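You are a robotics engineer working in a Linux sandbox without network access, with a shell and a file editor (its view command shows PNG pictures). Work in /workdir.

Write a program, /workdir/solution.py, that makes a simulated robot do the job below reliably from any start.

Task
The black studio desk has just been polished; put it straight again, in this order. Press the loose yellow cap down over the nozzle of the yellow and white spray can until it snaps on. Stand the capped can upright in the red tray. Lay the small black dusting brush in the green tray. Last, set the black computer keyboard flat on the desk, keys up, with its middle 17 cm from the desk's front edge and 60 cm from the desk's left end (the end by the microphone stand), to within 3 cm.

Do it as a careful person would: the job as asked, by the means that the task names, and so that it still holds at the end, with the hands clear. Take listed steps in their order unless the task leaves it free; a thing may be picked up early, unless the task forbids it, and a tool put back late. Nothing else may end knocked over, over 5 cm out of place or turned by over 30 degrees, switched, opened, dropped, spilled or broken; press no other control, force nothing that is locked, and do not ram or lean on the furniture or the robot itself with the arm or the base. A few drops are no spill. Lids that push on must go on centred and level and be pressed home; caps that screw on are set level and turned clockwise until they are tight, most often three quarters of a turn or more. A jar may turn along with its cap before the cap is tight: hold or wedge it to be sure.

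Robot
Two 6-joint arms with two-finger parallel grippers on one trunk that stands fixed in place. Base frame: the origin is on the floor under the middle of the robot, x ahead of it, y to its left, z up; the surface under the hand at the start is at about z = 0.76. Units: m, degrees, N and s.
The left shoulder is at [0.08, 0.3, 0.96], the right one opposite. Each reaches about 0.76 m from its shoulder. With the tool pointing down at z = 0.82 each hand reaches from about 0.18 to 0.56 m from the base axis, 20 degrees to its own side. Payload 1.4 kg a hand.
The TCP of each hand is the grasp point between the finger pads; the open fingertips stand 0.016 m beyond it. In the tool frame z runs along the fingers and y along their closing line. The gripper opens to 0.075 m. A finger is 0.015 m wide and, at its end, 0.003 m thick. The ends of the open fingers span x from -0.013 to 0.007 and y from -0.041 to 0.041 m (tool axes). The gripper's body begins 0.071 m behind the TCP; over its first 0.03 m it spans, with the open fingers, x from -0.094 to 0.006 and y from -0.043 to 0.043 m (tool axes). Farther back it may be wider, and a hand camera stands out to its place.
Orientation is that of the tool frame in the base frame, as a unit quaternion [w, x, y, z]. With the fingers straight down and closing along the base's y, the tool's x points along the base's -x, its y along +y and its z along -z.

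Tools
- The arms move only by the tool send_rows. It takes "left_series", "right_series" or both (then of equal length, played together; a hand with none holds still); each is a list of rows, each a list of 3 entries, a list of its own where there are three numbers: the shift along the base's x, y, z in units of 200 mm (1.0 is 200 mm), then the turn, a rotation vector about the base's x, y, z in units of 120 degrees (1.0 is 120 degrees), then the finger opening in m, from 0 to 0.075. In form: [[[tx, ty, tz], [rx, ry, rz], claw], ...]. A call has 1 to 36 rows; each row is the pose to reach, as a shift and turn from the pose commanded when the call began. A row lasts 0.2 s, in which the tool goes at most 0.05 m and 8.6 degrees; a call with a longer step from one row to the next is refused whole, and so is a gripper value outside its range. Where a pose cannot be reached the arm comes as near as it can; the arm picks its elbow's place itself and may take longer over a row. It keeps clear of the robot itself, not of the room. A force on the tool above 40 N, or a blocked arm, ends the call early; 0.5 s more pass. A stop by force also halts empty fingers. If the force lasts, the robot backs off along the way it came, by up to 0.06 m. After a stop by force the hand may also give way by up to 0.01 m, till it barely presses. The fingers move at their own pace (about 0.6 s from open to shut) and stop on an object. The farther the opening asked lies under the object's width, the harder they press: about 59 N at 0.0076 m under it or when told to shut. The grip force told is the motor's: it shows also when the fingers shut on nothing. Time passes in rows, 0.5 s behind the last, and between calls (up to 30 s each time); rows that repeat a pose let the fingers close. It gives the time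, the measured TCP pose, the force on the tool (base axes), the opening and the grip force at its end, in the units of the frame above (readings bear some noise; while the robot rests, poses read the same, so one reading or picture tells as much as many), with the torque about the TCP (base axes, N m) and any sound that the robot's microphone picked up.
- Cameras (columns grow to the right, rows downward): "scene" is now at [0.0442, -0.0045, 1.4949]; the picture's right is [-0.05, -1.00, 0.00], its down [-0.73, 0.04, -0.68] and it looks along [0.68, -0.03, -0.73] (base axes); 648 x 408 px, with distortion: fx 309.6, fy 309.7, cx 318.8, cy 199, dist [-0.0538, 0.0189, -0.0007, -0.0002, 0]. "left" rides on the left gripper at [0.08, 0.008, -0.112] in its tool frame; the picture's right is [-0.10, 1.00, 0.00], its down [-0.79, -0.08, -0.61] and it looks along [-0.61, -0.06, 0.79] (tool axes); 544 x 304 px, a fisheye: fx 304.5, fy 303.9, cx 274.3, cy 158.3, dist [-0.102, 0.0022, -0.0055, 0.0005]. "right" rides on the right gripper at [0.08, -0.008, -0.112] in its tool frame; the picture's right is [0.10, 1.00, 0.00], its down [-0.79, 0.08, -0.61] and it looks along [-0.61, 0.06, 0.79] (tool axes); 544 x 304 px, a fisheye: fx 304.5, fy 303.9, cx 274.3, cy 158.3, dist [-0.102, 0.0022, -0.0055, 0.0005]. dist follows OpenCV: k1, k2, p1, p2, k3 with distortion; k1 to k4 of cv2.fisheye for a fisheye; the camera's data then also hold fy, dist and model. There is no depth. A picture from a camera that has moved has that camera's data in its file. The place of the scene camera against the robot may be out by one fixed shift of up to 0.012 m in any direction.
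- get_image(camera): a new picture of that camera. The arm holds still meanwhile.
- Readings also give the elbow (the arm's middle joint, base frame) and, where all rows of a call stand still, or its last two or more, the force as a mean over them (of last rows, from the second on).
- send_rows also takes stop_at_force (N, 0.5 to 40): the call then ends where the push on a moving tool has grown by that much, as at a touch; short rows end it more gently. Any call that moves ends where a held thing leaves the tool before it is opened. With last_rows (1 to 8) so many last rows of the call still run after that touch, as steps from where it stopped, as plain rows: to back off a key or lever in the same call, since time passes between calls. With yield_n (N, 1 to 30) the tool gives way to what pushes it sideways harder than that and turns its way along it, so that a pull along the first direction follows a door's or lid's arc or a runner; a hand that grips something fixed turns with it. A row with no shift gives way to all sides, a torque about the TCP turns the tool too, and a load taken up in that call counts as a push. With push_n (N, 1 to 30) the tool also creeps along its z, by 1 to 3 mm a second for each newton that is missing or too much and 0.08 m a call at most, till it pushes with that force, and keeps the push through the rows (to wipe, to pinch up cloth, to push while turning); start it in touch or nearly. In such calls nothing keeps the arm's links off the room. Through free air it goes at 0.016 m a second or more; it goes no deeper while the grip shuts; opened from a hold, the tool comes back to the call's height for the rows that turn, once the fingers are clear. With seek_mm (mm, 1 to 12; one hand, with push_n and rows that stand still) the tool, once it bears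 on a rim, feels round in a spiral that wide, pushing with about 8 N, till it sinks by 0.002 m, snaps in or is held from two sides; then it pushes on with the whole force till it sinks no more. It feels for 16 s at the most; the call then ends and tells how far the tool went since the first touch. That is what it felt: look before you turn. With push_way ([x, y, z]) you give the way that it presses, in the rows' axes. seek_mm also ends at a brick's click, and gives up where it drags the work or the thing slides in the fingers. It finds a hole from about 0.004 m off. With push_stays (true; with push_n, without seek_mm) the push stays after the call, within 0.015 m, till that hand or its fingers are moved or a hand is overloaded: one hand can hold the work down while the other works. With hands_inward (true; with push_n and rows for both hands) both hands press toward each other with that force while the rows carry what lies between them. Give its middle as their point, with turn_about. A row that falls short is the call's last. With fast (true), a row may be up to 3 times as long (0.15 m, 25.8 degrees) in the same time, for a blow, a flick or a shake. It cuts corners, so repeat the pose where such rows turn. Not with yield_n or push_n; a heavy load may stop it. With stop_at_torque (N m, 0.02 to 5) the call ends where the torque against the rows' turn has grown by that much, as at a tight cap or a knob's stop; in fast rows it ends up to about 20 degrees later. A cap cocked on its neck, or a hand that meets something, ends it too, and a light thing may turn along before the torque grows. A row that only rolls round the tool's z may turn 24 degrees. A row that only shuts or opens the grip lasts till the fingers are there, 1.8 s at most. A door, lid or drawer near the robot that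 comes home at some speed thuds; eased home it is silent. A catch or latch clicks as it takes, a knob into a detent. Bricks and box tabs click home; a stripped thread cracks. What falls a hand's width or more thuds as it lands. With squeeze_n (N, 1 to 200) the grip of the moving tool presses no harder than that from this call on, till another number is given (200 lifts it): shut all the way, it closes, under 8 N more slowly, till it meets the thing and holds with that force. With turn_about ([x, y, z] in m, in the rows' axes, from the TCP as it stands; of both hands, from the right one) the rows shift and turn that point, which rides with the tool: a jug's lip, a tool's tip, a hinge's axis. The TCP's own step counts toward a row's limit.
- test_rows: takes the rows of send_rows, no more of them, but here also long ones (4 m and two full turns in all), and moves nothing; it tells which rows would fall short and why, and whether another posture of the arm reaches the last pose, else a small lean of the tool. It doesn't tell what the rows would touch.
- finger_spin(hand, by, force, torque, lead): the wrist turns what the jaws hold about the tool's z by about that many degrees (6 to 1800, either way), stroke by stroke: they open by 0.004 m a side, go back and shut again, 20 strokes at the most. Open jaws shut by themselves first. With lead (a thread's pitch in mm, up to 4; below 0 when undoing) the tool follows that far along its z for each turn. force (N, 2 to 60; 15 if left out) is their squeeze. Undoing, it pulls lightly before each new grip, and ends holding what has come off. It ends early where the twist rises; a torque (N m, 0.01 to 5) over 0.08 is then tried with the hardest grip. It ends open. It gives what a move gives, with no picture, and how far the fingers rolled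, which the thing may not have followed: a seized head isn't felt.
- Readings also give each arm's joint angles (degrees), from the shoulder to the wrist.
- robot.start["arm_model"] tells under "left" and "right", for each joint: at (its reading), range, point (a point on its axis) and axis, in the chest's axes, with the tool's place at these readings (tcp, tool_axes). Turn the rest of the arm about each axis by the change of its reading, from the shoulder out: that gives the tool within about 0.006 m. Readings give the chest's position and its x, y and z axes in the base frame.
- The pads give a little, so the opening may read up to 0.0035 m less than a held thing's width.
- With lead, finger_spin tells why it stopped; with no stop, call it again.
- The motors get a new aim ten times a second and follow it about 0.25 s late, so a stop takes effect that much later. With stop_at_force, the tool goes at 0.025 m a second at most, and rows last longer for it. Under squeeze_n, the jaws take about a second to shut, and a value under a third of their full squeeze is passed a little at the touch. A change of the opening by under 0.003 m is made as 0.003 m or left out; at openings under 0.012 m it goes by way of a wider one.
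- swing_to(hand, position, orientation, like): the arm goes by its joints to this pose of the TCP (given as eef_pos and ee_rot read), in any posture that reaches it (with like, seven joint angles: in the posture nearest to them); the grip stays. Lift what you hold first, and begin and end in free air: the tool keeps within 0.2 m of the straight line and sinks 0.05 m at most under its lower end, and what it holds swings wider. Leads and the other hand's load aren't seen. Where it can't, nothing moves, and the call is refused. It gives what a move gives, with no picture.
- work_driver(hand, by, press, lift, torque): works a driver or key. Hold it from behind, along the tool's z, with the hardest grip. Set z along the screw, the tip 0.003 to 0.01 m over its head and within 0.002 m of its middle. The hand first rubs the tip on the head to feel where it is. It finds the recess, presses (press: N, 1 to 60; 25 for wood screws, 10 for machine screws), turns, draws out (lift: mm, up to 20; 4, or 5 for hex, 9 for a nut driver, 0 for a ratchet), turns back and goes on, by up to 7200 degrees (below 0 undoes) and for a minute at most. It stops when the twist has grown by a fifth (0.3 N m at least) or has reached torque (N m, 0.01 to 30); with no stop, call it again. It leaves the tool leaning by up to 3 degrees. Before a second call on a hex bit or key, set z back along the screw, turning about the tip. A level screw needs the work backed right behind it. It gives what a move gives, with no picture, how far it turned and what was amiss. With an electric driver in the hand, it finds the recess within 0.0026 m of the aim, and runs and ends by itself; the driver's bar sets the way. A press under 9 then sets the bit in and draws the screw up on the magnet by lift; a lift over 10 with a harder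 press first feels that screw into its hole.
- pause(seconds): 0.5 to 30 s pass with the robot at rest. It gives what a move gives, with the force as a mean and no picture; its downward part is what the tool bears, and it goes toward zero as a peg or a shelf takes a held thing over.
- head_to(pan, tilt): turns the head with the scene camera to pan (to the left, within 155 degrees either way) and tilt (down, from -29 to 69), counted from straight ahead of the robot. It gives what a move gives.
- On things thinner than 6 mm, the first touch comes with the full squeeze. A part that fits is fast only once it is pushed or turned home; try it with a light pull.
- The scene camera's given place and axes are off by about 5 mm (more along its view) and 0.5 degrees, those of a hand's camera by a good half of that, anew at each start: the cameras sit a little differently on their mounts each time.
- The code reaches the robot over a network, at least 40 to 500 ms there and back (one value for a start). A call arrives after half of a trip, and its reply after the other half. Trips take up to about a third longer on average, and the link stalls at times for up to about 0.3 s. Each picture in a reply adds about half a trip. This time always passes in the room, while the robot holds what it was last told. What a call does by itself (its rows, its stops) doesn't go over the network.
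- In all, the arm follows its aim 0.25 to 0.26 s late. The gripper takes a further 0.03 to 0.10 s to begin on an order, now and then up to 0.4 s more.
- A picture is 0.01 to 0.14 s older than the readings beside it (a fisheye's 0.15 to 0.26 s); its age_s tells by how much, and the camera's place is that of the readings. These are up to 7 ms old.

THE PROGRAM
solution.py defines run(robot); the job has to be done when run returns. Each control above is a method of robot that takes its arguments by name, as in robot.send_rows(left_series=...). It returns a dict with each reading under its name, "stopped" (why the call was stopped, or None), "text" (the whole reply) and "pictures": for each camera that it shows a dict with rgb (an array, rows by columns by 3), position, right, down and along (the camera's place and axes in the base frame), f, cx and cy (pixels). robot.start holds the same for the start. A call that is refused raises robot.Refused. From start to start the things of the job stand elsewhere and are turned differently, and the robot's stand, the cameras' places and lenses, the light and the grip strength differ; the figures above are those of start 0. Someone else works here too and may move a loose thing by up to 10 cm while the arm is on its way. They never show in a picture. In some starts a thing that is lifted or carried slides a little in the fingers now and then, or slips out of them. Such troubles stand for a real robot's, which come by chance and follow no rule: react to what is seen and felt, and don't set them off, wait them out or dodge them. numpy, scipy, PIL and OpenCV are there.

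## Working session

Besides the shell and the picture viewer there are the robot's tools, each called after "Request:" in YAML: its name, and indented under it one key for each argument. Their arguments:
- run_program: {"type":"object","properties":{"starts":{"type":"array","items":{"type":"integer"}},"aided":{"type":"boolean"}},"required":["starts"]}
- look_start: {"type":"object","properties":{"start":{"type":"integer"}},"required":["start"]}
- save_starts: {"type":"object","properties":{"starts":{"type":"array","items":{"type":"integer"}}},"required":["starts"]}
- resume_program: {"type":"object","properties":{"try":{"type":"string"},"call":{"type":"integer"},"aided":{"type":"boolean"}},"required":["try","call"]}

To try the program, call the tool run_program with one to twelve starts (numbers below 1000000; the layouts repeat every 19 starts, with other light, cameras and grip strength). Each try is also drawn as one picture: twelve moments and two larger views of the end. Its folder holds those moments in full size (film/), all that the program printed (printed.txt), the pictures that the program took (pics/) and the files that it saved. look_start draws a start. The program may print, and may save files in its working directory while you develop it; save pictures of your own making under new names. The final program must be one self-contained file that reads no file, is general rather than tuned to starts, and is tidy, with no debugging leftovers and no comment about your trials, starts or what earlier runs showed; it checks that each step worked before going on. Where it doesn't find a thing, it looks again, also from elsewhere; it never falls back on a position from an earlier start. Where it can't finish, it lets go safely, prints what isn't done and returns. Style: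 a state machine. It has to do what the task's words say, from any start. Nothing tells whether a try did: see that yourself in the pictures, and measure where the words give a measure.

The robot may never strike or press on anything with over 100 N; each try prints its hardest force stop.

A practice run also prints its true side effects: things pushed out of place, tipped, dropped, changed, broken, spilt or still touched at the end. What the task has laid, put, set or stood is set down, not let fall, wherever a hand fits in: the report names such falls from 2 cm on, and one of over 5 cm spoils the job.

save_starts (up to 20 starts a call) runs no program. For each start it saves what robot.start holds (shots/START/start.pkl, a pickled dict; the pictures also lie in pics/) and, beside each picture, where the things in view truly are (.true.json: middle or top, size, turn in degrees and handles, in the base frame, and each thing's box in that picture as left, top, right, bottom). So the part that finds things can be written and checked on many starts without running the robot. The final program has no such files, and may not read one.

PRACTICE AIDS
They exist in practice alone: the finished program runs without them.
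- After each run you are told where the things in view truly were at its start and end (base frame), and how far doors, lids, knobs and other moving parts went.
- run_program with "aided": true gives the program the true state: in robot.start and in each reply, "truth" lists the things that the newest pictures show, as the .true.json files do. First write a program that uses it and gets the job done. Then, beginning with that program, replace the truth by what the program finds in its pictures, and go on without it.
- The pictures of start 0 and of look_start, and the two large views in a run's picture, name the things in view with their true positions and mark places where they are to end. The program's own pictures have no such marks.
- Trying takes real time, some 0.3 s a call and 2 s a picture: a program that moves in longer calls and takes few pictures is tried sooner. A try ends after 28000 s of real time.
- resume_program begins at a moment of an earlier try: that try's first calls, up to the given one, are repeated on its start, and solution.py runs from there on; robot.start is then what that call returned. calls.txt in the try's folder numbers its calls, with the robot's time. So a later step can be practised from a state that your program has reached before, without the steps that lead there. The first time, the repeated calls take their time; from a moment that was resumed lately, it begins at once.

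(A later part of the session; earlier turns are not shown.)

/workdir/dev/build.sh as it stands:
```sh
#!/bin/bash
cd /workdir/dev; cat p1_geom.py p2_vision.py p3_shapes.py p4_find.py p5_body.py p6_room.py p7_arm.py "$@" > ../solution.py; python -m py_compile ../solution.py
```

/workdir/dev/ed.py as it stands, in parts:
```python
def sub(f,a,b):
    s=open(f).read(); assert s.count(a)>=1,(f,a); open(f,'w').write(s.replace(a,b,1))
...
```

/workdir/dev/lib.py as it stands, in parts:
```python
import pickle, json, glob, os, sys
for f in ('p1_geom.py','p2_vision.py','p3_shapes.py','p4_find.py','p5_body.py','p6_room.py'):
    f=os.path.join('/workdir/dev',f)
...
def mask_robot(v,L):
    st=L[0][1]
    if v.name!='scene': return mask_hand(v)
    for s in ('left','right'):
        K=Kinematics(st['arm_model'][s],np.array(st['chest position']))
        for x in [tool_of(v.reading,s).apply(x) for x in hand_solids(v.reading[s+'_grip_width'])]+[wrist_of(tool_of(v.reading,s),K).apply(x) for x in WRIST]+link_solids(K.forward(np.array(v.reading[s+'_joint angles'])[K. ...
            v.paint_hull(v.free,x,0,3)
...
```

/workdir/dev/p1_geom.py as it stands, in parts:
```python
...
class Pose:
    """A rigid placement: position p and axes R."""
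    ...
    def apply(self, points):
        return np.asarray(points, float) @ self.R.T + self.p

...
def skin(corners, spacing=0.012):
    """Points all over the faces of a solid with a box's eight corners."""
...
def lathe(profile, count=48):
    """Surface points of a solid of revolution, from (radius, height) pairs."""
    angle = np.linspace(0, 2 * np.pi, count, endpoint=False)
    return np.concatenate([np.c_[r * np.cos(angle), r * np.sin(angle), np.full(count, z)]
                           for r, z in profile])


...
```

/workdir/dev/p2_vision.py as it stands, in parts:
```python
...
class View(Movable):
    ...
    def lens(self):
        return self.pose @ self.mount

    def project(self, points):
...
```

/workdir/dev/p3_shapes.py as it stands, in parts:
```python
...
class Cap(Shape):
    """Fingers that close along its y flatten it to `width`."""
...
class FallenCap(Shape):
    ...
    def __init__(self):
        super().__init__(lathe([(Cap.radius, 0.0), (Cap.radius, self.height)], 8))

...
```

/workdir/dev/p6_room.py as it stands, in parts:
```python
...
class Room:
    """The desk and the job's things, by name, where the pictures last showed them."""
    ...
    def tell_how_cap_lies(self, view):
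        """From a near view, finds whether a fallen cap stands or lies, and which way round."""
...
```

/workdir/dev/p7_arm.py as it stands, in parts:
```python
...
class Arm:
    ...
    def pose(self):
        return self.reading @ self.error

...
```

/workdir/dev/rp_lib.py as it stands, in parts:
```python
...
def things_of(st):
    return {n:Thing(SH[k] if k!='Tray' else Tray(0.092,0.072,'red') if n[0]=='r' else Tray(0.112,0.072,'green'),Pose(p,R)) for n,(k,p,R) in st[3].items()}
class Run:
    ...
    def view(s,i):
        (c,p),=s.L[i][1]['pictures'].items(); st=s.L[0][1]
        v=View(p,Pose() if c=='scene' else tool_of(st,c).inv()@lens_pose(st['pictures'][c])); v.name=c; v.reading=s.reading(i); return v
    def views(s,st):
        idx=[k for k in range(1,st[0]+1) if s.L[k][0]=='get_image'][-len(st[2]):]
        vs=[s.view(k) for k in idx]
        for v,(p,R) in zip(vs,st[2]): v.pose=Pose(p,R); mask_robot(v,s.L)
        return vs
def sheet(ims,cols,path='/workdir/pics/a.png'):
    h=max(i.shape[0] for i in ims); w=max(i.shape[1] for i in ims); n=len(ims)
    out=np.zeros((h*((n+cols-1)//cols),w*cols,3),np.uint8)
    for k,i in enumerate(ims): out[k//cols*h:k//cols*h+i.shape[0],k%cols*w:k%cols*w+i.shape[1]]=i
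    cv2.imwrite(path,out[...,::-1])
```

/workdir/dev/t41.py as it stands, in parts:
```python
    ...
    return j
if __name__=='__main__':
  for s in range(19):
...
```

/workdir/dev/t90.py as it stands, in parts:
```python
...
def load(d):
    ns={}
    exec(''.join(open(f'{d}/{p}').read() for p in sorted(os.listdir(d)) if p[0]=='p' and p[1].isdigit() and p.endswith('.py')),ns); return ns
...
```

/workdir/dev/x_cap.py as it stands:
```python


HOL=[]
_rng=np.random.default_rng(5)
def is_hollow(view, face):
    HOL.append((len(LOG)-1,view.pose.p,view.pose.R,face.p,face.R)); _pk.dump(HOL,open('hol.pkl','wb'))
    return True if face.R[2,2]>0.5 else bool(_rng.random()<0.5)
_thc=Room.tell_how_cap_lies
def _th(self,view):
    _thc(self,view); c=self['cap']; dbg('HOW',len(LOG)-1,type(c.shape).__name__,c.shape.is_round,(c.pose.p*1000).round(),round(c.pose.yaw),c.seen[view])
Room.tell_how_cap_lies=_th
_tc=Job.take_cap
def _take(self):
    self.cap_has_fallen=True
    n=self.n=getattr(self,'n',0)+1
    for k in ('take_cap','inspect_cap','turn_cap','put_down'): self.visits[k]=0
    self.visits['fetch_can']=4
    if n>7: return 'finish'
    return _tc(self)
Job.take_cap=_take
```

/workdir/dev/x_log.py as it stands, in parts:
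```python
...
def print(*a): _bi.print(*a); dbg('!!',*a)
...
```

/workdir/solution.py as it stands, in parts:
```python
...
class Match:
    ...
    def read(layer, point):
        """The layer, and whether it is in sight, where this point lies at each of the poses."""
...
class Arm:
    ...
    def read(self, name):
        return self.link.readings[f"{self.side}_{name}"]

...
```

Request:
run_program:
  starts: [0,9,5]

```text
start 0: the program crashed; ended at 0 s after 0 calls; force stops 0; side effects: none; picture: runs/041_start0/film.png
truly, at the start (base frame, m): furniture polish can middle [0.547, -0.022, 0.857], turned 81.0 degrees; reject tray top [0.53, -0.13, 0.763], turned -90.0 degrees; dusting brush middle [0.413, -0.145, 0.777], turned -149.0 degrees; tested tray top [0.48, -0.25, 0.763], turned 0.0 degrees; computer keyboard middle [0.418, 0.46, 0.768], turned -91.0 degrees; studio desk middle [0.71, -0.522, 0.384], turned -90.0 degrees; keypad five key middle [0.406, 0.297, 0.784], slid to -0.0 (shut 0.0, open 0.004); keypad two key middle [0.387, 0.297, 0.784], slid to -0.0 (shut 0.0, open 0.004); keypad six key middle [0.405, 0.278, 0.784], slid to -0.0 (shut 0.0, open 0.004); keypad four key middle [0.406, 0.315, 0.784], slid to -0.0 (shut 0.0, open 0.004); keypad three key middle [0.387, 0.278, 0.784], slid to -0.0 (shut 0.0, open 0.004); keypad one key middle [0.387, 0.315, 0.784], slid to -0.0 (shut 0.0, open 0.004); keypad eight key middle [0.424, 0.296, 0.784], slid to -0.0 (shut 0.0, open 0.004); keypad zero key middle [0.368, 0.306, 0.784], slid to -0.0 (shut 0.0, open 0.004); keypad nine key middle [0.424, 0.278, 0.784], slid to -0.0 (shut 0.0, open 0.004); keypad seven key middle [0.425, 0.315, 0.784], slid to -0.0 (shut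 0.0, open 0.004)
truly, at the end (base frame, m): furniture polish can middle [0.547, -0.022, 0.857], turned 81.0 degrees; reject tray top [0.53, -0.13, 0.763], turned -90.0 degrees; dusting brush middle [0.413, -0.145, 0.777], turned -149.0 degrees; tested tray top [0.48, -0.25, 0.763], turned 0.0 degrees; computer keyboard middle [0.418, 0.46, 0.768], turned -91.0 degrees; studio desk middle [0.71, -0.522, 0.384], turned -90.0 degrees; keypad five key middle [0.406, 0.297, 0.784], slid to -0.0 (shut 0.0, open 0.004); keypad two key middle [0.387, 0.297, 0.784], slid to -0.0 (shut 0.0, open 0.004); keypad six key middle [0.405, 0.278, 0.784], slid to -0.0 (shut 0.0, open 0.004); keypad four key middle [0.406, 0.315, 0.784], slid to -0.0 (shut 0.0, open 0.004); keypad three key middle [0.387, 0.278, 0.784], slid to -0.0 (shut 0.0, open 0.004); keypad one key middle [0.387, 0.315, 0.784], slid to -0.0 (shut 0.0, open 0.004); keypad eight key middle [0.424, 0.296, 0.784], slid to -0.0 (shut 0.0, open 0.004); keypad zero key middle [0.368, 0.306, 0.784], slid to -0.0 (shut 0.0, open 0.004); keypad nine key middle [0.424, 0.278, 0.784], slid to -0.0 (shut 0.0, open 0.004); keypad seven key middle [0.425, 0.315, 0.784], slid to -0.0 (shut 0.0, open 0.004)
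truly, parts that move: keypad five key slides from 0 (shut) to 4 (open) mm: -0 at the start, -0 to -0 on the way, -0 at the end; keypad two key slides from 0 (shut) to 4 (open) mm: -0 at the start, -0 to -0 on the way, -0 at the end; keypad six key slides from 0 (shut) to 4 (open) mm: -0 at the start, -0 to -0 on the way, -0 at the end; keypad four key slides from 0 (shut) to 4 (open) mm: -0 at the start, -0 to -0 on the way, -0 at the end; keypad three key slides from 0 (shut) to 4 (open) mm: -0 at the start, -0 to -0 on the way, -0 at the end; keypad one key slides from 0 (shut) to 4 (open) mm: -0 at the start, -0 to -0 on the way, -0 at the end; keypad eight key slides from 0 (shut) to 4 (open) mm: -0 at the start, -0 to -0 on the way, -0 at the end; keypad zero key slides from 0 (shut) to 4 (open) mm: -0 at the start, -0 to -0 on the way, -0 at the end
Traceback (most recent call last):
  File "solution.py", line 621, in <module>
    CAP_ON_SIDE, CAP_ON_HEAD = TurnedCap(90), TurnedCap(180)
                               ~~~~~~~~~^^^^
  File "solution.py", line 615, in __init__
    super().__init__(solid + self.height / 2 * UP)
    ~~~~~~~~~~~~~~~~^^^^^^^^^^^^^^^^^^^^^^^^^^^^^^
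  File "solution.py", line 541, in __init__
    self.skin = solid[::3] if self.is_round else skin(solid, max(0.012, np.ptp(solid) / 10))
                                                 ~~~~^^^^^^^^^^^^^^^^^^^^^^^^^^^^^^^^^^^^^^^
  File "solution.py", line 122, in skin
    corners = corners.reshape(2, 2, 2, 3)
ValueError: cannot reshape array of size 720 into shape (2,2,2,3)

start 9: the program crashed; ended at 0 s after 0 calls; force stops 0; side effects: none; picture: runs/041_start9/film.png
truly, at the start (base frame, m): furniture polish can middle [0.554, -0.055, 0.857], turned 60.0 degrees; reject tray top [0.53, -0.18, 0.763], turned -90.0 degrees; dusting brush middle [0.404, -0.182, 0.777], turned -52.0 degrees; tested tray top [0.48, -0.3, 0.763], turned 0.0 degrees; computer keyboard middle [0.367, 0.354, 0.768], turned -91.0 degrees; studio desk middle [0.71, -0.572, 0.384], turned -90.0 degrees; backspace key middle [0.394, 0.302, 0.784], slid to -0.0 (shut 0.0, open 0.004); f eleven key middle [0.418, 0.311, 0.784], slid to -0.0 (shut 0.0, open 0.004); backslash key middle [0.375, 0.298, 0.784], slid to -0.0 (shut 0.0, open 0.004); f twelve key middle [0.418, 0.293, 0.784], slid to -0.0 (shut 0.0, open 0.004); equals key middle [0.394, 0.33, 0.784], slid to -0.0 (shut 0.0, open 0.004); close bracket key middle [0.375, 0.321, 0.784], slid to -0.0 (shut 0.0, open 0.004); f ten key middle [0.419, 0.33, 0.784], slid to -0.0 (shut 0.0, open 0.004); insert key middle [0.393, 0.269, 0.784], slid to -0.0 (shut 0.0, open 0.004); print key middle [0.418, 0.269, 0.784], slid to -0.0 (shut 0.0, open 0.004); enter key middle [0.356, 0.305, 0.784], slid to -0.0 (shut 0.0, open 0.004)
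truly, at the end (base frame, m): furniture polish can middle [0.554, -0.055, 0.857], turned 60.0 degrees; reject tray top [0.53, -0.18, 0.763], turned -90.0 degrees; dusting brush middle [0.404, -0.182, 0.777], turned -52.0 degrees; tested tray top [0.48, -0.3, 0.763], turned 0.0 degrees; computer keyboard middle [0.367, 0.354, 0.768], turned -91.0 degrees; studio desk middle [0.71, -0.572, 0.384], turned -90.0 degrees; backspace key middle [0.394, 0.302, 0.784], slid to -0.0 (shut 0.0, open 0.004); f eleven key middle [0.418, 0.311, 0.784], slid to -0.0 (shut 0.0, open 0.004); backslash key middle [0.375, 0.298, 0.784], slid to -0.0 (shut 0.0, open 0.004); f twelve key middle [0.418, 0.293, 0.784], slid to -0.0 (shut 0.0, open 0.004); equals key middle [0.394, 0.33, 0.784], slid to -0.0 (shut 0.0, open 0.004); close bracket key middle [0.375, 0.321, 0.784], slid to -0.0 (shut 0.0, open 0.004); f ten key middle [0.419, 0.33, 0.784], slid to -0.0 (shut 0.0, open 0.004); insert key middle [0.393, 0.269, 0.784], slid to -0.0 (shut 0.0, open 0.004); print key middle [0.418, 0.269, 0.784], slid to -0.0 (shut 0.0, open 0.004); enter key middle [0.356, 0.305, 0.784], slid to -0.0 (shut 0.0, open 0.004)
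truly, parts that move: backspace key slides from 0 (shut) to 4 (open) mm: -0 at the start, -0 to -0 on the way, -0 at the end; f eleven key slides from 0 (shut) to 4 (open) mm: -0 at the start, -0 to -0 on the way, -0 at the end; backslash key slides from 0 (shut) to 4 (open) mm: -0 at the start, -0 to -0 on the way, -0 at the end; f twelve key slides from 0 (shut) to 4 (open) mm: -0 at the start, -0 to -0 on the way, -0 at the end; equals key slides from 0 (shut) to 4 (open) mm: -0 at the start, -0 to -0 on the way, -0 at the end; close bracket key slides from 0 (shut) to 4 (open) mm: -0 at the start, -0 to -0 on the way, -0 at the end; f ten key slides from 0 (shut) to 4 (open) mm: -0 at the start, -0 to -0 on the way, -0 at the end; insert key slides from 0 (shut) to 4 (open) mm: -0 at the start, -0 to -0 on the way, -0 at the end
Traceback (most recent call last):
  File "solution.py", line 621, in <module>
    CAP_ON_SIDE, CAP_ON_HEAD = TurnedCap(90), TurnedCap(180)
                               ~~~~~~~~~^^^^
  File "solution.py", line 615, in __init__
    super().__init__(solid + self.height / 2 * UP)
    ~~~~~~~~~~~~~~~~^^^^^^^^^^^^^^^^^^^^^^^^^^^^^^
  File "solution.py", line 541, in __init__
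    self.skin = solid[::3] if self.is_round else skin(solid, max(0.012, np.ptp(solid) / 10))
                                                 ~~~~^^^^^^^^^^^^^^^^^^^^^^^^^^^^^^^^^^^^^^^
  File "solution.py", line 122, in skin
    corners = corners.reshape(2, 2, 2, 3)
ValueError: cannot reshape array of size 720 into shape (2,2,2,3)

start 5: the program crashed; ended at 0 s after 0 calls; force stops 0; side effects: none; picture: runs/041_start5/film.png
truly, at the start (base frame, m): furniture polish can middle [0.489, -0.066, 0.857], turned 153.0 degrees; reject tray top [0.48, -0.18, 0.763], turned -90.0 degrees; dusting brush middle [0.334, -0.142, 0.777], turned -29.0 degrees; tested tray top [0.43, -0.3, 0.763], turned 0.0 degrees; computer keyboard middle [0.406, 0.415, 0.768], turned -91.0 degrees; studio desk middle [0.66, -0.572, 0.384], turned -90.0 degrees; page down key middle [0.413, 0.293, 0.784], slid to -0.0 (shut 0.0, open 0.004); end key middle [0.413, 0.312, 0.784], slid to -0.0 (shut 0.0, open 0.004); up key middle [0.376, 0.313, 0.784], slid to -0.0 (shut 0.0, open 0.004); keypad four key middle [0.394, 0.27, 0.784], slid to -0.0 (shut 0.0, open 0.004); keypad seven key middle [0.413, 0.27, 0.784], slid to -0.0 (shut 0.0, open 0.004); page up key middle [0.432, 0.293, 0.784], slid to -0.0 (shut 0.0, open 0.004); delete key middle [0.413, 0.331, 0.784], slid to -0.0 (shut 0.0, open 0.004); home key middle [0.432, 0.312, 0.784], slid to -0.0 (shut 0.0, open 0.004); keypad one key middle [0.375, 0.27, 0.784], slid to -0.0 (shut 0.0, open 0.004); right key middle [0.357, 0.294, 0.784], slid to -0.0 (shut 0.0, open 0.004)
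truly, at the end (base frame, m): furniture polish can middle [0.489, -0.066, 0.857], turned 153.0 degrees; reject tray top [0.48, -0.18, 0.763], turned -90.0 degrees; dusting brush middle [0.334, -0.142, 0.777], turned -29.0 degrees; tested tray top [0.43, -0.3, 0.763], turned 0.0 degrees; computer keyboard middle [0.406, 0.415, 0.768], turned -91.0 degrees; studio desk middle [0.66, -0.572, 0.384], turned -90.0 degrees; page down key middle [0.413, 0.293, 0.784], slid to -0.0 (shut 0.0, open 0.004); end key middle [0.413, 0.312, 0.784], slid to -0.0 (shut 0.0, open 0.004); up key middle [0.376, 0.313, 0.784], slid to -0.0 (shut 0.0, open 0.004); keypad four key middle [0.394, 0.27, 0.784], slid to -0.0 (shut 0.0, open 0.004); keypad seven key middle [0.413, 0.27, 0.784], slid to -0.0 (shut 0.0, open 0.004); page up key middle [0.432, 0.293, 0.784], slid to -0.0 (shut 0.0, open 0.004); delete key middle [0.413, 0.331, 0.784], slid to -0.0 (shut 0.0, open 0.004); home key middle [0.432, 0.312, 0.784], slid to -0.0 (shut 0.0, open 0.004); keypad one key middle [0.375, 0.27, 0.784], slid to -0.0 (shut 0.0, open 0.004); right key middle [0.357, 0.294, 0.784], slid to -0.0 (shut 0.0, open 0.004)
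truly, parts that move: page down key slides from 0 (shut) to 4 (open) mm: -0 at the start, -0 to -0 on the way, -0 at the end; end key slides from 0 (shut) to 4 (open) mm: -0 at the start, -0 to -0 on the way, -0 at the end; up key slides from 0 (shut) to 4 (open) mm: -0 at the start, -0 to -0 on the way, -0 at the end; keypad four key slides from 0 (shut) to 4 (open) mm: -0 at the start, -0 to -0 on the way, -0 at the end; keypad seven key slides from 0 (shut) to 4 (open) mm: -0 at the start, -0 to -0 on the way, -0 at the end; page up key slides from 0 (shut) to 4 (open) mm: -0 at the start, -0 to -0 on the way, -0 at the end; delete key slides from 0 (shut) to 4 (open) mm: -0 at the start, -0 to -0 on the way, -0 at the end; home key slides from 0 (shut) to 4 (open) mm: -0 at the start, -0 to -0 on the way, -0 at the end
Traceback (most recent call last):
  File "solution.py", line 621, in <module>
    CAP_ON_SIDE, CAP_ON_HEAD = TurnedCap(90), TurnedCap(180)
                               ~~~~~~~~~^^^^
  File "solution.py", line 615, in __init__
    super().__init__(solid + self.height / 2 * UP)
    ~~~~~~~~~~~~~~~~^^^^^^^^^^^^^^^^^^^^^^^^^^^^^^
  File "solution.py", line 541, in __init__
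    self.skin = solid[::3] if self.is_round else skin(solid, max(0.012, np.ptp(solid) / 10))
                                                 ~~~~^^^^^^^^^^^^^^^^^^^^^^^^^^^^^^^^^^^^^^^
  File "solution.py", line 122, in skin
    corners = corners.reshape(2, 2, 2, 3)
ValueError: cannot reshape array of size 720 into shape (2,2,2,3)
```

```bash
cd /workdir/dev && cat > e_tmp.py <<'EOF'
from ed import *
sub('p3_shapes.py',"self.skin = solid[::3] if self.is_round else skin(solid, max(0.012, np.ptp(solid) / 10))","self.skin = skin(solid, max(0.012, np.ptp(solid) / 10)) if len(solid) == 8 else solid[::3]")
sub('p3_shapes.py',"(Cap.radius, self.height)], 8))","(Cap.radius, self.height)]))")
EOF
python e_tmp.py; sed -n 110,135p p1_geom.py; cat lib.py | head -20; cat > t93.py <<'EOF'
from rp_lib import *
import time
for run,idx in (('039_start84',(90,95)),('040_start0',None),('040_start9',None)):
    R=Run(run)
    for st in R.S:
        if idx and st[0] not in idx: continue
        T=things_of(st)
        if 'cap' not in T: continue
        v=R.views(st)[-1]
        d=np.linalg.norm(v.lens.p-T['cap'].pose.p)
        if d>0.25 or d<0.16: continue
        room=Room(); room.things=T; t=time.time()
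        room.tell_how_cap_lies(v); c=room['cap']
        print(run,st[0],'d %.2f'%d,type(c.shape).__name__,(c.pose.p*1000).round(),round(c.pose.yaw),np.round(c.seen[v],2),'%.1fs'%(time.time()-t))
EOF
./build.sh p8_job.py && python t93.py
```

```text
def on_desk(x, y, yaw=0.0):
    return Pose([x, y, DESK_Z], about_z(yaw))


def block(x, y, z):
    """Corners of the box with these coordinate ranges."""
    return np.array([[a, b, c] for a in x for b in y for c in z], float)


def skin(corners, spacing=0.012):
    """Points all over the faces of a solid with a box's eight corners."""
    corners = corners.reshape(2, 2, 2, 3)
    counts = [int(np.linalg.norm(np.diff(corners, axis=k), axis=-1).max() / spacing) + 2 for k in range(3)]
    a, b, c = [np.linspace([1, 0], [0, 1], n) for n in counts]
    outer = np.ones(counts, bool)
    outer[1:-1, 1:-1, 1:-1] = False
    return np.einsum("ia,jb,kc,abcd->ijkd", a, b, c, corners)[outer]


def lathe(profile, count=48):
    """Surface points of a solid of revolution, from (radius, height) pairs."""
    angle = np.linspace(0, 2 * np.pi, count, endpoint=False)
    return np.concatenate([np.c_[r * np.cos(angle), r * np.sin(angle), np.full(count, z)]
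                           for r, z in profile])

import pickle, json, glob, os, sys
for f in ('p1_geom.py','p2_vision.py','p3_shapes.py','p4_find.py','p5_body.py','p6_room.py'):
    f=os.path.join('/workdir/dev',f)
    if os.path.exists(f): exec(compile(open(f).read(),f,'exec'))
from mont import mont
np.set_printoptions(precision=4, suppress=True, linewidth=200)
def tool_of(r,h):
    w,x,y,z=r[h+'_ee_rot']; return Pose(r[h+'_eef_pos'],Rotation.from_quat([x,y,z,w]).as_matrix())
def load_views(path):
    L=pickle.load(open(path,'rb')); out={}; last=None
    for i,(t,r) in enumerate(L):
        if 'left_eef_pos' in r: last=r
        for c,p in (r.get('pictures') or {}).items():
            v=View(p,Pose() if c=='scene' else tool_of(L[0][1],c).inv()@lens_pose(L[0][1]['pictures'][c])); v.name=c; v.reading=last; v.tag=t; v.truth=r.get('truth')
            out[(i,c) if i==0 else i]=v
    return out,L
def draw(view,things,S=2,crop=None,gamma=.7,mask=False):
    im=cv2.resize((255*(view.rgb/255)**gamma).astype(np.uint8),None,fx=S,fy=S,interpolation=cv2.INTER_CUBIC)
    if mask:
        cs,_=cv2.findContours(cv2.resize((view.free<.5).astype(np.uint8),None,fx=S,fy=S,interpolation=cv2.INTER_NEAREST),cv2.RETR_LIST,cv2.CHAIN_APPROX_NONE)
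039_start84 90 d 0.21 TurnedCap [439.  62. 760.] -129 [1.  0.9] 0.3s
039_start84 95 d 0.18 TurnedCap [438.  62. 760.] -129 [1.   0.84] 0.3s
040_start0 20 d 0.20 Cap [405.  -3. 760.] 174 [1. 1.] 0.2s
040_start0 25 d 0.17 Cap [405.  -3. 760.] 174 [1.   0.95] 0.2s
040_start0 57 d 0.20 TurnedCap [385. -80. 760.] 125 [1. 1.] 0.2s
040_start0 60 d 0.17 TurnedCap [384. -81. 760.] 125 [1. 1.] 0.2s
040_start0 75 d 0.21 TurnedCap [373. -90. 760.] 129 [1. 1.] 0.2s
040_start0 79 d 0.17 TurnedCap [373. -90. 760.] 128 [1.   0.96] 0.2s
040_start0 91 d 0.21 TurnedCap [376. -92. 760.] 126 [1.  0.9] 0.2s
040_start0 103 d 0.21 TurnedCap [380. -85. 760.] -53 [0.66 1.  ] 0.4s
040_start0 107 d 0.17 TurnedCap [380. -93. 760.] -61 [0.47 1.  ] 0.3s
040_start0 122 d 0.21 TurnedCap [378. -84. 760.] -34 [0.8  0.91] 0.3s
040_start0 126 d 0.17 TurnedCap [376. -81. 760.] -36 [0.69 0.89] 0.3s
040_start9 20 d 0.21 Cap [404. -51. 760.] 168 [1. 1.] 0.2s
040_start9 24 d 0.17 Cap [404. -50. 760.] 168 [1.   0.96] 0.2s
040_start9 53 d 0.21 TurnedCap [399. -55. 760.] 126 [1.   0.84] 0.2s
040_start9 65 d 0.21 TurnedCap [398. -53. 760.] 127 [1.   0.98] 0.1s
040_start9 77 d 0.21 TurnedCap [398. -53. 760.] 129 [1. 1.] 0.2s
040_start9 89 d 0.21 TurnedCap [399. -53. 760.] 126 [1. 1.] 0.1s
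040_start9 101 d 0.21 TurnedCap [396. -54. 760.] 123 [1.   0.74] 0.1s
```

```bash
cd /workdir/dev && ./build.sh p8_job.py x_log.py x_dbg.py x_cap.py && (cd /tmp && python -c "exec(open('/workdir/solution.py').read()); print('loads')")
```

```text
loads
```

Request:
run_program:
  starts: [0,5]

```text
start 0: the program ran to its end; ended at 222 s after 183 calls; force stops 0; side effects: polish aerosol/cap on the floor; picture: runs/042_start0/film.png
truly, at the start (base frame, m): furniture polish can middle [0.547, -0.022, 0.857], turned 81.0 degrees; reject tray top [0.53, -0.13, 0.763], turned -90.0 degrees; dusting brush middle [0.413, -0.145, 0.777], turned -149.0 degrees; tested tray top [0.48, -0.25, 0.763], turned 0.0 degrees; computer keyboard middle [0.418, 0.46, 0.768], turned -91.0 degrees; studio desk middle [0.71, -0.522, 0.384], turned -90.0 degrees; keypad five key middle [0.406, 0.297, 0.784], slid to -0.0 (shut 0.0, open 0.004); keypad two key middle [0.387, 0.297, 0.784], slid to -0.0 (shut 0.0, open 0.004); keypad six key middle [0.405, 0.278, 0.784], slid to -0.0 (shut 0.0, open 0.004); keypad four key middle [0.406, 0.315, 0.784], slid to -0.0 (shut 0.0, open 0.004); keypad three key middle [0.387, 0.278, 0.784], slid to -0.0 (shut 0.0, open 0.004); keypad one key middle [0.387, 0.315, 0.784], slid to -0.0 (shut 0.0, open 0.004); keypad eight key middle [0.424, 0.296, 0.784], slid to -0.0 (shut 0.0, open 0.004); keypad zero key middle [0.368, 0.306, 0.784], slid to -0.0 (shut 0.0, open 0.004); keypad nine key middle [0.424, 0.278, 0.784], slid to -0.0 (shut 0.0, open 0.004); keypad seven key middle [0.425, 0.315, 0.784], slid to -0.0 (shut 0.0, open 0.004)
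truly, at the end (base frame, m): furniture polish can middle [0.547, -0.022, 0.857], turned 81.0 degrees; reject tray top [0.53, -0.13, 0.763], turned -90.0 degrees; dusting brush middle [0.413, -0.145, 0.777], turned -149.0 degrees; tested tray top [0.48, -0.25, 0.763], turned 0.0 degrees; computer keyboard middle [0.418, 0.46, 0.768], turned -91.0 degrees; studio desk middle [0.71, -0.522, 0.384], turned -90.0 degrees; microfiber cloth middle [0.418, -0.452, 0.763], its own corners [[0.308, -0.359, 0.763], [0.324, -0.556, 0.763], [0.521, -0.541, 0.766], [0.506, -0.345, 0.763]], 100% lying open; metronome weight middle [0.56, -0.525, 0.902], slid to 0.04 (shut 0.0, open 0.075); metronome rod middle [0.56, -0.525, 0.877], turned to 0.0 degrees (shut 0.0, open 22.0); metronome middle [0.599, -0.525, 0.86], turned -90.0 degrees; tested tray middle [0.48, -0.25, 0.772], turned 0.0 degrees; space bar middle [0.372, 0.542, 0.784], slid to -0.0 (shut 0.0, open 0.004); alt key middle [0.373, 0.613, 0.784], slid to -0.0 (shut 0.0, open 0.004); right alt key middle [0.371, 0.472, 0.784], slid to -0.0 (shut 0.0, open 0.004); metronome winding key middle [0.61, -0.596, 0.79], turned to 0.0 degrees (shut 0.0, open 360.0); system key middle [0.373, 0.636, 0.784], slid to -0.0 (shut 0.0, open 0.004)
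truly, parts that move: keypad five key slides from 0 (shut) to 4 (open) mm: -0 at the start, -0 to -0 on the way, -0 at the end; keypad two key slides from 0 (shut) to 4 (open) mm: -0 at the start, -0 to -0 on the way, -0 at the end; keypad six key slides from 0 (shut) to 4 (open) mm: -0 at the start, -0 to -0 on the way, -0 at the end; keypad four key slides from 0 (shut) to 4 (open) mm: -0 at the start, -0 to -0 on the way, -0 at the end; keypad three key slides from 0 (shut) to 4 (open) mm: -0 at the start, -0 to -0 on the way, -0 at the end; keypad one key slides from 0 (shut) to 4 (open) mm: -0 at the start, -0 to -0 on the way, -0 at the end; keypad eight key slides from 0 (shut) to 4 (open) mm: -0 at the start, -0 to -0 on the way, -0 at the end; keypad zero key slides from 0 (shut) to 4 (open) mm: -0 at the start, -0 to -0 on the way, -0 at the end
put_down: no clear way to a free spot
survey: no clear way to the side
survey: no clear way to the side
put_down: no clear way to a free spot
put_down: no clear way to a free spot
put_down: no clear way to a free spot
Not done: cap not pressed on; can not in the red tray; brush not in the green tray; keyboard not in its place

start 5: the program ran to its end; ended at 440 s after 309 calls; force stops 0; side effects: none; picture: runs/042_start5/film.png
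truly, at the start (base frame, m): furniture polish can middle [0.489, -0.066, 0.857], turned 153.0 degrees; reject tray top [0.48, -0.18, 0.763], turned -90.0 degrees; dusting brush middle [0.334, -0.142, 0.777], turned -29.0 degrees; tested tray top [0.43, -0.3, 0.763], turned 0.0 degrees; computer keyboard middle [0.406, 0.415, 0.768], turned -91.0 degrees; studio desk middle [0.66, -0.572, 0.384], turned -90.0 degrees; page down key middle [0.413, 0.293, 0.784], slid to -0.0 (shut 0.0, open 0.004); end key middle [0.413, 0.312, 0.784], slid to -0.0 (shut 0.0, open 0.004); up key middle [0.376, 0.313, 0.784], slid to -0.0 (shut 0.0, open 0.004); keypad four key middle [0.394, 0.27, 0.784], slid to -0.0 (shut 0.0, open 0.004); keypad seven key middle [0.413, 0.27, 0.784], slid to -0.0 (shut 0.0, open 0.004); page up key middle [0.432, 0.293, 0.784], slid to -0.0 (shut 0.0, open 0.004); delete key middle [0.413, 0.331, 0.784], slid to -0.0 (shut 0.0, open 0.004); home key middle [0.432, 0.312, 0.784], slid to -0.0 (shut 0.0, open 0.004); keypad one key middle [0.375, 0.27, 0.784], slid to -0.0 (shut 0.0, open 0.004); right key middle [0.357, 0.294, 0.784], slid to -0.0 (shut 0.0, open 0.004)
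truly, at the end (base frame, m): furniture polish can middle [0.489, -0.066, 0.857], turned 153.0 degrees; reject tray top [0.48, -0.18, 0.763], turned -90.0 degrees; dusting brush middle [0.334, -0.142, 0.777], turned -29.0 degrees; tested tray top [0.43, -0.3, 0.763], turned 0.0 degrees; computer keyboard middle [0.406, 0.415, 0.768], turned -91.0 degrees; studio desk middle [0.66, -0.572, 0.384], turned -90.0 degrees; microfiber cloth middle [0.368, -0.502, 0.763], its own corners [[0.258, -0.409, 0.763], [0.274, -0.606, 0.763], [0.471, -0.591, 0.766], [0.456, -0.395, 0.763]], 100% lying open; metronome weight middle [0.51, -0.575, 0.902], slid to 0.04 (shut 0.0, open 0.075); lid middle [0.312, -0.303, 0.786], turned -64.0 degrees; metronome rod middle [0.51, -0.575, 0.877], turned to 0.0 degrees (shut 0.0, open 22.0); tested tray middle [0.43, -0.3, 0.772], turned 0.0 degrees; metronome middle [0.549, -0.575, 0.86], turned -90.0 degrees; wireless mouse middle [0.57, -0.35, 0.779], turned -90.0 degrees; alt key middle [0.361, 0.568, 0.784], slid to -0.0 (shut 0.0, open 0.004); space bar middle [0.36, 0.497, 0.784], slid to -0.0 (shut 0.0, open 0.004); system key middle [0.361, 0.591, 0.784], slid to -0.0 (shut 0.0, open 0.004)
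truly, parts that move: page down key slides from 0 (shut) to 4 (open) mm: -0 at the start, -0 to -0 on the way, -0 at the end; end key slides from 0 (shut) to 4 (open) mm: -0 at the start, -0 to -0 on the way, -0 at the end; up key slides from 0 (shut) to 4 (open) mm: -0 at the start, -0 to -0 on the way, -0 at the end; keypad four key slides from 0 (shut) to 4 (open) mm: -0 at the start, -0 to -0 on the way, -0 at the end; keypad seven key slides from 0 (shut) to 4 (open) mm: -0 at the start, -0 to -0 on the way, -0 at the end; page up key slides from 0 (shut) to 4 (open) mm: -0 at the start, -0 to -0 on the way, -0 at the end; delete key slides from 0 (shut) to 4 (open) mm: -0 at the start, -0 to -0 on the way, -0 at the end; home key slides from 0 (shut) to 4 (open) mm: -0 at the start, -0 to -0 on the way, -0 at the end
put_down: the red tray is not where it should be
inspect_cap: it is not plain how the cap lies
Not done: cap not pressed on; can not in the red tray; brush not in the green tray; keyboard not in its place
```

```bash
cd /workdir/runs; grep -E '^(==|!!|HOW|   \*\*)' 042_start0/log.txt | cut -c1-130 | tr '\n' ';' | cut -c1-2500; echo; echo; grep -E '^(==|!!|HOW|   \*\*)' 042_start5/log.txt | cut -c1-130 | sed 's/np.float64//g' | tr '\n' ';' | cut -c1-3500; cd ../dev; cat > t94.py <<'EOF'
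from rp_lib import *
def faces(run):
    R=Run(run)
    for i,p,Rm,fp,fR in pickle.load(open(R.d+'/hol.pkl','rb')):
        v=R.view(i); v.pose=Pose(p,Rm); mask_robot(v,R.L); yield i,v,Pose(fp,fR)
if __name__=='__main__':
    ims=[]
    for run in sys.argv[1:]:
        for i,v,f in faces(run):
            u=v.project(f.p); im=v.rgb.astype(np.uint8).copy()
            for q in v.project(f.apply(lathe([(0.022,0)],16))): im[int(np.clip(q[1],0,303)),int(np.clip(q[0],0,543))]=(0,0,255)
            h=int(0.06*v.K[0,0]/np.linalg.norm(f.p-v.lens.p)); x0,y0=int(u[0])-h,int(u[1])-h
            pad=cv2.copyMakeBorder(im,400,400,400,400,cv2.BORDER_CONSTANT)
            c=cv2.resize(pad[y0+400:y0+400+2*h,x0+400:x0+400+2*h],(170,170),interpolation=cv2.INTER_CUBIC)[::-1,::-1].copy()
            cv2.putText(c,f'{run[1:3]}.{run[9:]}:{i}',(2,12),0,0.4,(255,255,255)); ims.append(c)
    sheet(ims,6)
EOF
python t94.py 042_start0 042_start5
```

```text
== survey 3 t 3.1;== take_cap 16 t 19.5;== inspect_cap 16 t 19.5;HOW 20 TurnedCap True [405.  -5. 760.] 173 (np.float64(0.9999999999875), np.float64(1.0));== turn_cap 21 t 23.1;== put_down 35 t 39.3;== survey 50 t 58.5;== take_cap 61 t 75.8;== inspect_cap 61 t 75.8;HOW 66 TurnedCap False [ 360. -108.  760.] -91 (np.float64(0.9999999999875), np.float64(0.95));HOW 70 TurnedCap False [ 361. -104.  760.] -93 (np.float64(0.8874999999889062), np.float64(1.0));== turn_cap 71 t 86.2;== put_down 86 t 100.5;!! put_down: no clear way to a free spot;== back_off 86 t 100.5;== survey 87 t 105.4;!! survey: no clear way to the side;== back_off 95 t 113.5;== survey 96 t 114.9;!! survey: no clear way to the side;== back_off 104 t 122.7;== put_down 105 t 123.7;!! put_down: no clear way to a free spot;== back_off 105 t 123.7;== put_down 106 t 128.9;!! put_down: no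 clear way to a free spot;== back_off 106 t 128.9;== put_down 107 t 135.2;!! put_down: no clear way to a free spot;== back_off 107 t 135.2;== give_up 108 t 139.1;== put_down 108 t 139.1;   ** 180  ['heard: thud'];!! Not done: cap not pressed on; can not in the red tray; brush not in the green tray; keyboard not in its place;


== survey 3 t 3.4;== take_cap 16 t 22.0;== inspect_cap 16 t 22.0;HOW 20 TurnedCap True [353. -42. 760.] 168 ((0.9999999999875), (1.0));== turn_cap 21 t 26.7;== put_down 36 t 46.1;== survey 51 t 67.7;== take_cap 60 t 85.0;== inspect_cap 60 t 85.0;HOW 65 TurnedCap False [303. -50. 760.] -81 ((0.9999999999875), (1.0));HOW 69 TurnedCap False [303. -47. 760.] -83 ((0.8874999999889062), (1.0));== turn_cap 70 t 97.7;== put_down 83 t 111.8;== survey 99 t 133.8;== take_cap 107 t 149.4;== inspect_cap 107 t 149.4;HOW 111 TurnedCap True [310. -19. 760.] 166 ((0.9999999999875), (0.8375));== turn_cap 112 t 156.2;== put_down 126 t 175.7;== survey 141 t 197.7;== take_cap 147 t 211.1;== inspect_cap 147 t 211.1;HOW 151 TurnedCap False [312. -31. 760.] -83 ((0.9999999999875), (0.975));HOW 155 TurnedCap False [313. -29. 760.] 95 ((0.9999999999875), (0.9375));== turn_cap 156 t 222.8;== put_down 171 t 243.2;== survey 187 t 266.2;== take_cap 193 t 276.2;== inspect_cap 193 t 276.2;HOW 197 TurnedCap True [375. -15. 760.] 166 ((0.9999999999875), (0.825));== turn_cap 198 t 283.9;== put_down 213 t 302.3;== survey 228 t 323.9;== take_cap 234 t 336.8;== inspect_cap 234 t 336.8;HOW 238 TurnedCap False [321. -34. 760.] 98 ((0.9999999999875), (0.975));HOW 242 TurnedCap False [322. -28. 760.] 99 ((0.9999999999875), (0.9125));== turn_cap 243 t 347.4;== put_down 259 t 367.2;!! put_down: the red tray is not where it should be;== back_off 263 t 374.0;== survey 264 t 376.4;== put_down 270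 t 386.4;== survey 285 t 407.3;== take_cap 291 t 417.1;== inspect_cap 291 t 417.1;HOW 295 TurnedCap False [ 316. -298.  760.] -14 ((0.9999999999875), (0.6375));HOW 299 TurnedCap True [ 320. -301.  760.] -14 ((0.9999999999875), (0.6125));HOW 303 TurnedCap False [ 317. -299.  760.] -12 ((0.9999999999875), (0.65));!! inspect_cap: it is not plain how the cap lies;== back_off 304 t 430.4;== survey 304 t 430.4;== finish 310 t 439.5;!! Not done: cap not pressed on; can not in the red tray; brush not in the green tray; keyboard not in its place;
```

View /workdir/pics/a.png

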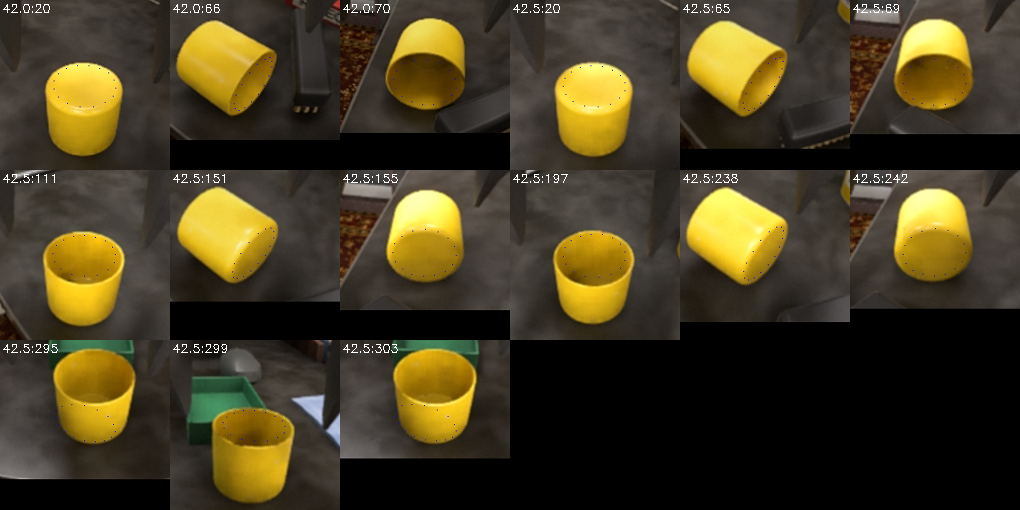

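```bash
cd /workdir/runs; awk '/== turn_cap 71/,0' 042_start0/log.txt | cut -c1-150 | awk 'NR<34 || /==|\*\*/ || (NR>60 && NR%6==0)' | head -60; awk '/== survey 285/,/== back_off 304/' 042_start5/log.txt | cut -c1-220
```

```text
== turn_cap 71 t 86.2
  73 r [ 361 -152  832] miss [-2.6 -1.5 -2.   0.5  0.3  0.3] w74.8
   L 75 err [-3.  -3.7 -5.9 -0.3 -1.6  2.2]  can [552 -26 760] 1.0/1.0 red [ 537 -132  760] 1.0/0.9 bru [ 416 -148  760] 0.8/0.0 cap [ 360 -106  760] 
  76 r [ 357 -157  831] miss [ 0.2 -0.2  0.6 -0.3  0.  -0.3] w74.8
  77 r [ 358 -129  806] miss [ 1.2 -0.1  0.7 -0.2 -0.2  0. ] w74.8
   L 79 err [-2.2 -4.1 -5.4 -0.1 -1.8  2.5]  can [553 -26 760] 1.0/1.0 red [ 537 -132  760] 0.9/1.0 cap [ 361 -107  760] 1.0/0.9 
  80 r [ 363 -109  787] miss [-2.4  1.4  0.9 -0.2  0.1  0. ] w74.8
  81 r [ 359 -108  787] miss [ 2.   0.9  1.3  0.1 -0.2 -0.2] w74.8
   L 83 err [-1.3 -3.7 -6.  -0.2 -1.7  2.7]  can [553 -25 760] 1.0/1.0 red [ 538 -132  760] 1.0/1.0 cap [ 360 -107  760] 1.0/1.0 
  85 r [ 361 -108  834] miss [-0.6  0.1 -1.7 -0.1  0.1  0.4] w52.1
== put_down 86 t 100.5
!! put_down: no clear way to a free spot
== back_off 86 t 100.5
  86 r [ 362 -106  874] miss [-0.7 -2.2  0.7 -0.  -0.3 -0.4] w52.1
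== survey 87 t 105.4
  88 r [341 -87 905] miss [ 0.1 -1.4 -2.6 -0.1  0.4 -0. ] w52.1
  90 r [320 -71 929] miss [ 1.2  2.9  1.8 -0.   0.2  0.3] w52.1
  92 r [319 -40 957] miss [ 2.2 -0.3  2.5  0.5 -0.5 -0.1] w52.1
  94 r [321 -67 988] miss [ 0.1 -1.1 -0.8 -0.1  0.3 -0.1] w52.1
!! survey: no clear way to the side
== back_off 95 t 113.5
  95 r [ 322  -67 1020] miss [-1.2 -0.8  0.1 -0.1  0.2 -0.2] w52.1
== survey 96 t 114.9
  97 r [ 299  -89 1050] miss [ 2.3  1.8 -2.1  0.2  0.2  0.3] w52.1
  99 r [ 303 -116 1075] miss [-1.8  0.   1.9  0.1 -0.7  0.2] w52.1
  101 r [ 300 -145 1104] miss [ 1.2  0.6  0.7 -0.1  0.1 -0.3] w52.1
  103 r [ 281 -123 1135] miss [-0.5 -1.  -1.9 -0.4  0.1  0. ] w52.1
!! survey: no clear way to the side
== back_off 104 t 122.7
  104 r [ 281 -123 1137] miss [ 0.5  0.  -1.8 -0.3  0.3  0.4] w52.1
== put_down 105 t 123.7
!! put_down: no clear way to a free spot
== back_off 105 t 123.7
== put_down 106 t 128.9
== back_off 106 t 128.9
== put_down 107 t 135.2
== back_off 107 t 135.2
== give_up 108 t 139.1
== put_down 108 t 139.1
  129 r [ 282 -116 1028] miss [-0.8  1.5 -0.4 -0.   0.1  0.5] w52.1
  135 r [ 281 -112  999] miss [-0.1 -0.  -0.9 -0.1  0.  -0.2] w52.1
  141 r [ 281 -110  968] miss [0.3 0.2 0.4 0.1 0.1 0. ] w52.1
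  147 r [ 282 -108  937] miss [-0.9  0.3  1.4  0.1 -0.2  0. ] w52.1
  153 r [ 281 -105  908] miss [ 0.7  0.4  0.7  0.1 -0.2  0.1] w52.1
  159 r [ 281 -102  878] miss [ 0.1 -0.7  1.  -0.1 -0.1  0. ] w52.1
  165 r [ 282 -101  850] miss [-0.8  0.5 -0.4  0.1 -0.  -0. ] w52.1
  171 r [281 -98 820] miss [ 0.4  0.5 -0.4  0.1  0.1  0. ] w52.1
  177 r [280 -97 789] miss [ 1.7  1.1  1.1  0.1 -0.1  0.2] w52.1
   ** 180  ['heard: thud']
!! Not done: cap not pressed on; can not in the red tray; brush not in the green tray; keyboard not in its place
== survey 285 t 407.3
  286 r [ 320 -451 1005] miss [ 0.2  1.4 -5.2  1.3 -0.  -0.2] w75.0
   S {'keyboard': (399, 421, 0), 'desk': (243, 860, 0), 'can': (490, -60, 171), 'cap': (314, -300, 143), 'red tray': (484, -176, -89), 'green tray': (432, -294, -1), 'brush': (333, -137, -28)} off [ 0.0159 -0.1601] spare
== take_cap 291 t 417.1
== inspect_cap 291 t 417.1
  293 r [ 285 -300  865] miss [ 2.1  0.1  0.6 -0.5 -0.4 -0.3] w75.0
   L 295 err [ 0.7  6.1  0.3  0.7  4.5 -2.7]  can [490 -61 760] 1.0/1.0 red [ 483 -175  760] 1.0/0.8 gre [ 433 -294  760] 0.8/0.9 bru [ 332 -138  760] 1.0/0.5 
HOW 295 TurnedCap False [ 316. -298.  760.] -14 (np.float64(0.9999999999875), np.float64(0.6375))
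  297 r [ 278 -283  858] miss [ 1.  -2.2  1.3 -0.2 -0.4  0.2] w75.0
   L 299 err [ 3.9  0.9  3.4  1.8  3.3 -4.1]  can [489 -61 760] 1.0/1.0 red [ 483 -175  760] 0.9/0.9 gre [ 433 -295  760] 0.9/0.9 bru [ 332 -138  760] 1.0/0.0 
HOW 299 TurnedCap True [ 320. -301.  760.] -14 (np.float64(0.9999999999875), np.float64(0.6125))
  301 r [ 294 -301  866] miss [-2.2  0.2 -1.   0.7  1.   0. ] w75.0
   L 303 err [ 1.1  6.6  0.5  0.6  4.5 -2.8]  can [490 -62 760] 1.0/1.0 red [ 483 -175  760] 0.9/0.9 gre [ 433 -295  760] 0.8/0.8 bru [ 332 -138  760] 1.0/0.5 
HOW 303 TurnedCap False [ 317. -299.  760.] -12 (np.float64(0.9999999999875), np.float64(0.65))
!! inspect_cap: it is not plain how the cap lies
== back_off 304 t 430.4
```

```bash
cd /workdir/runs; ls 042_start0/film; python - <<'EOF'
import cv2,glob,numpy as np
fs=sorted(glob.glob('/workdir/runs/042_start0/film/*'))
ims=[cv2.imread(f) for f in fs[5:11]]
ims=[cv2.resize(i,(400,int(400*i.shape[0]/i.shape[1]))) for i in ims]
cv2.imwrite('/workdir/pics/a.png',np.vstack([np.hstack(ims[:3]),np.hstack(ims[3:])]))
EOF
```

```text
00_0s.png
01_14s.png
02_23s.png
03_35s.png
04_57s.png
05_76s.png
06_83s.png
07_95s.png
08_119s.png
09_155s.png
10_182s.png
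11_222s.png
```

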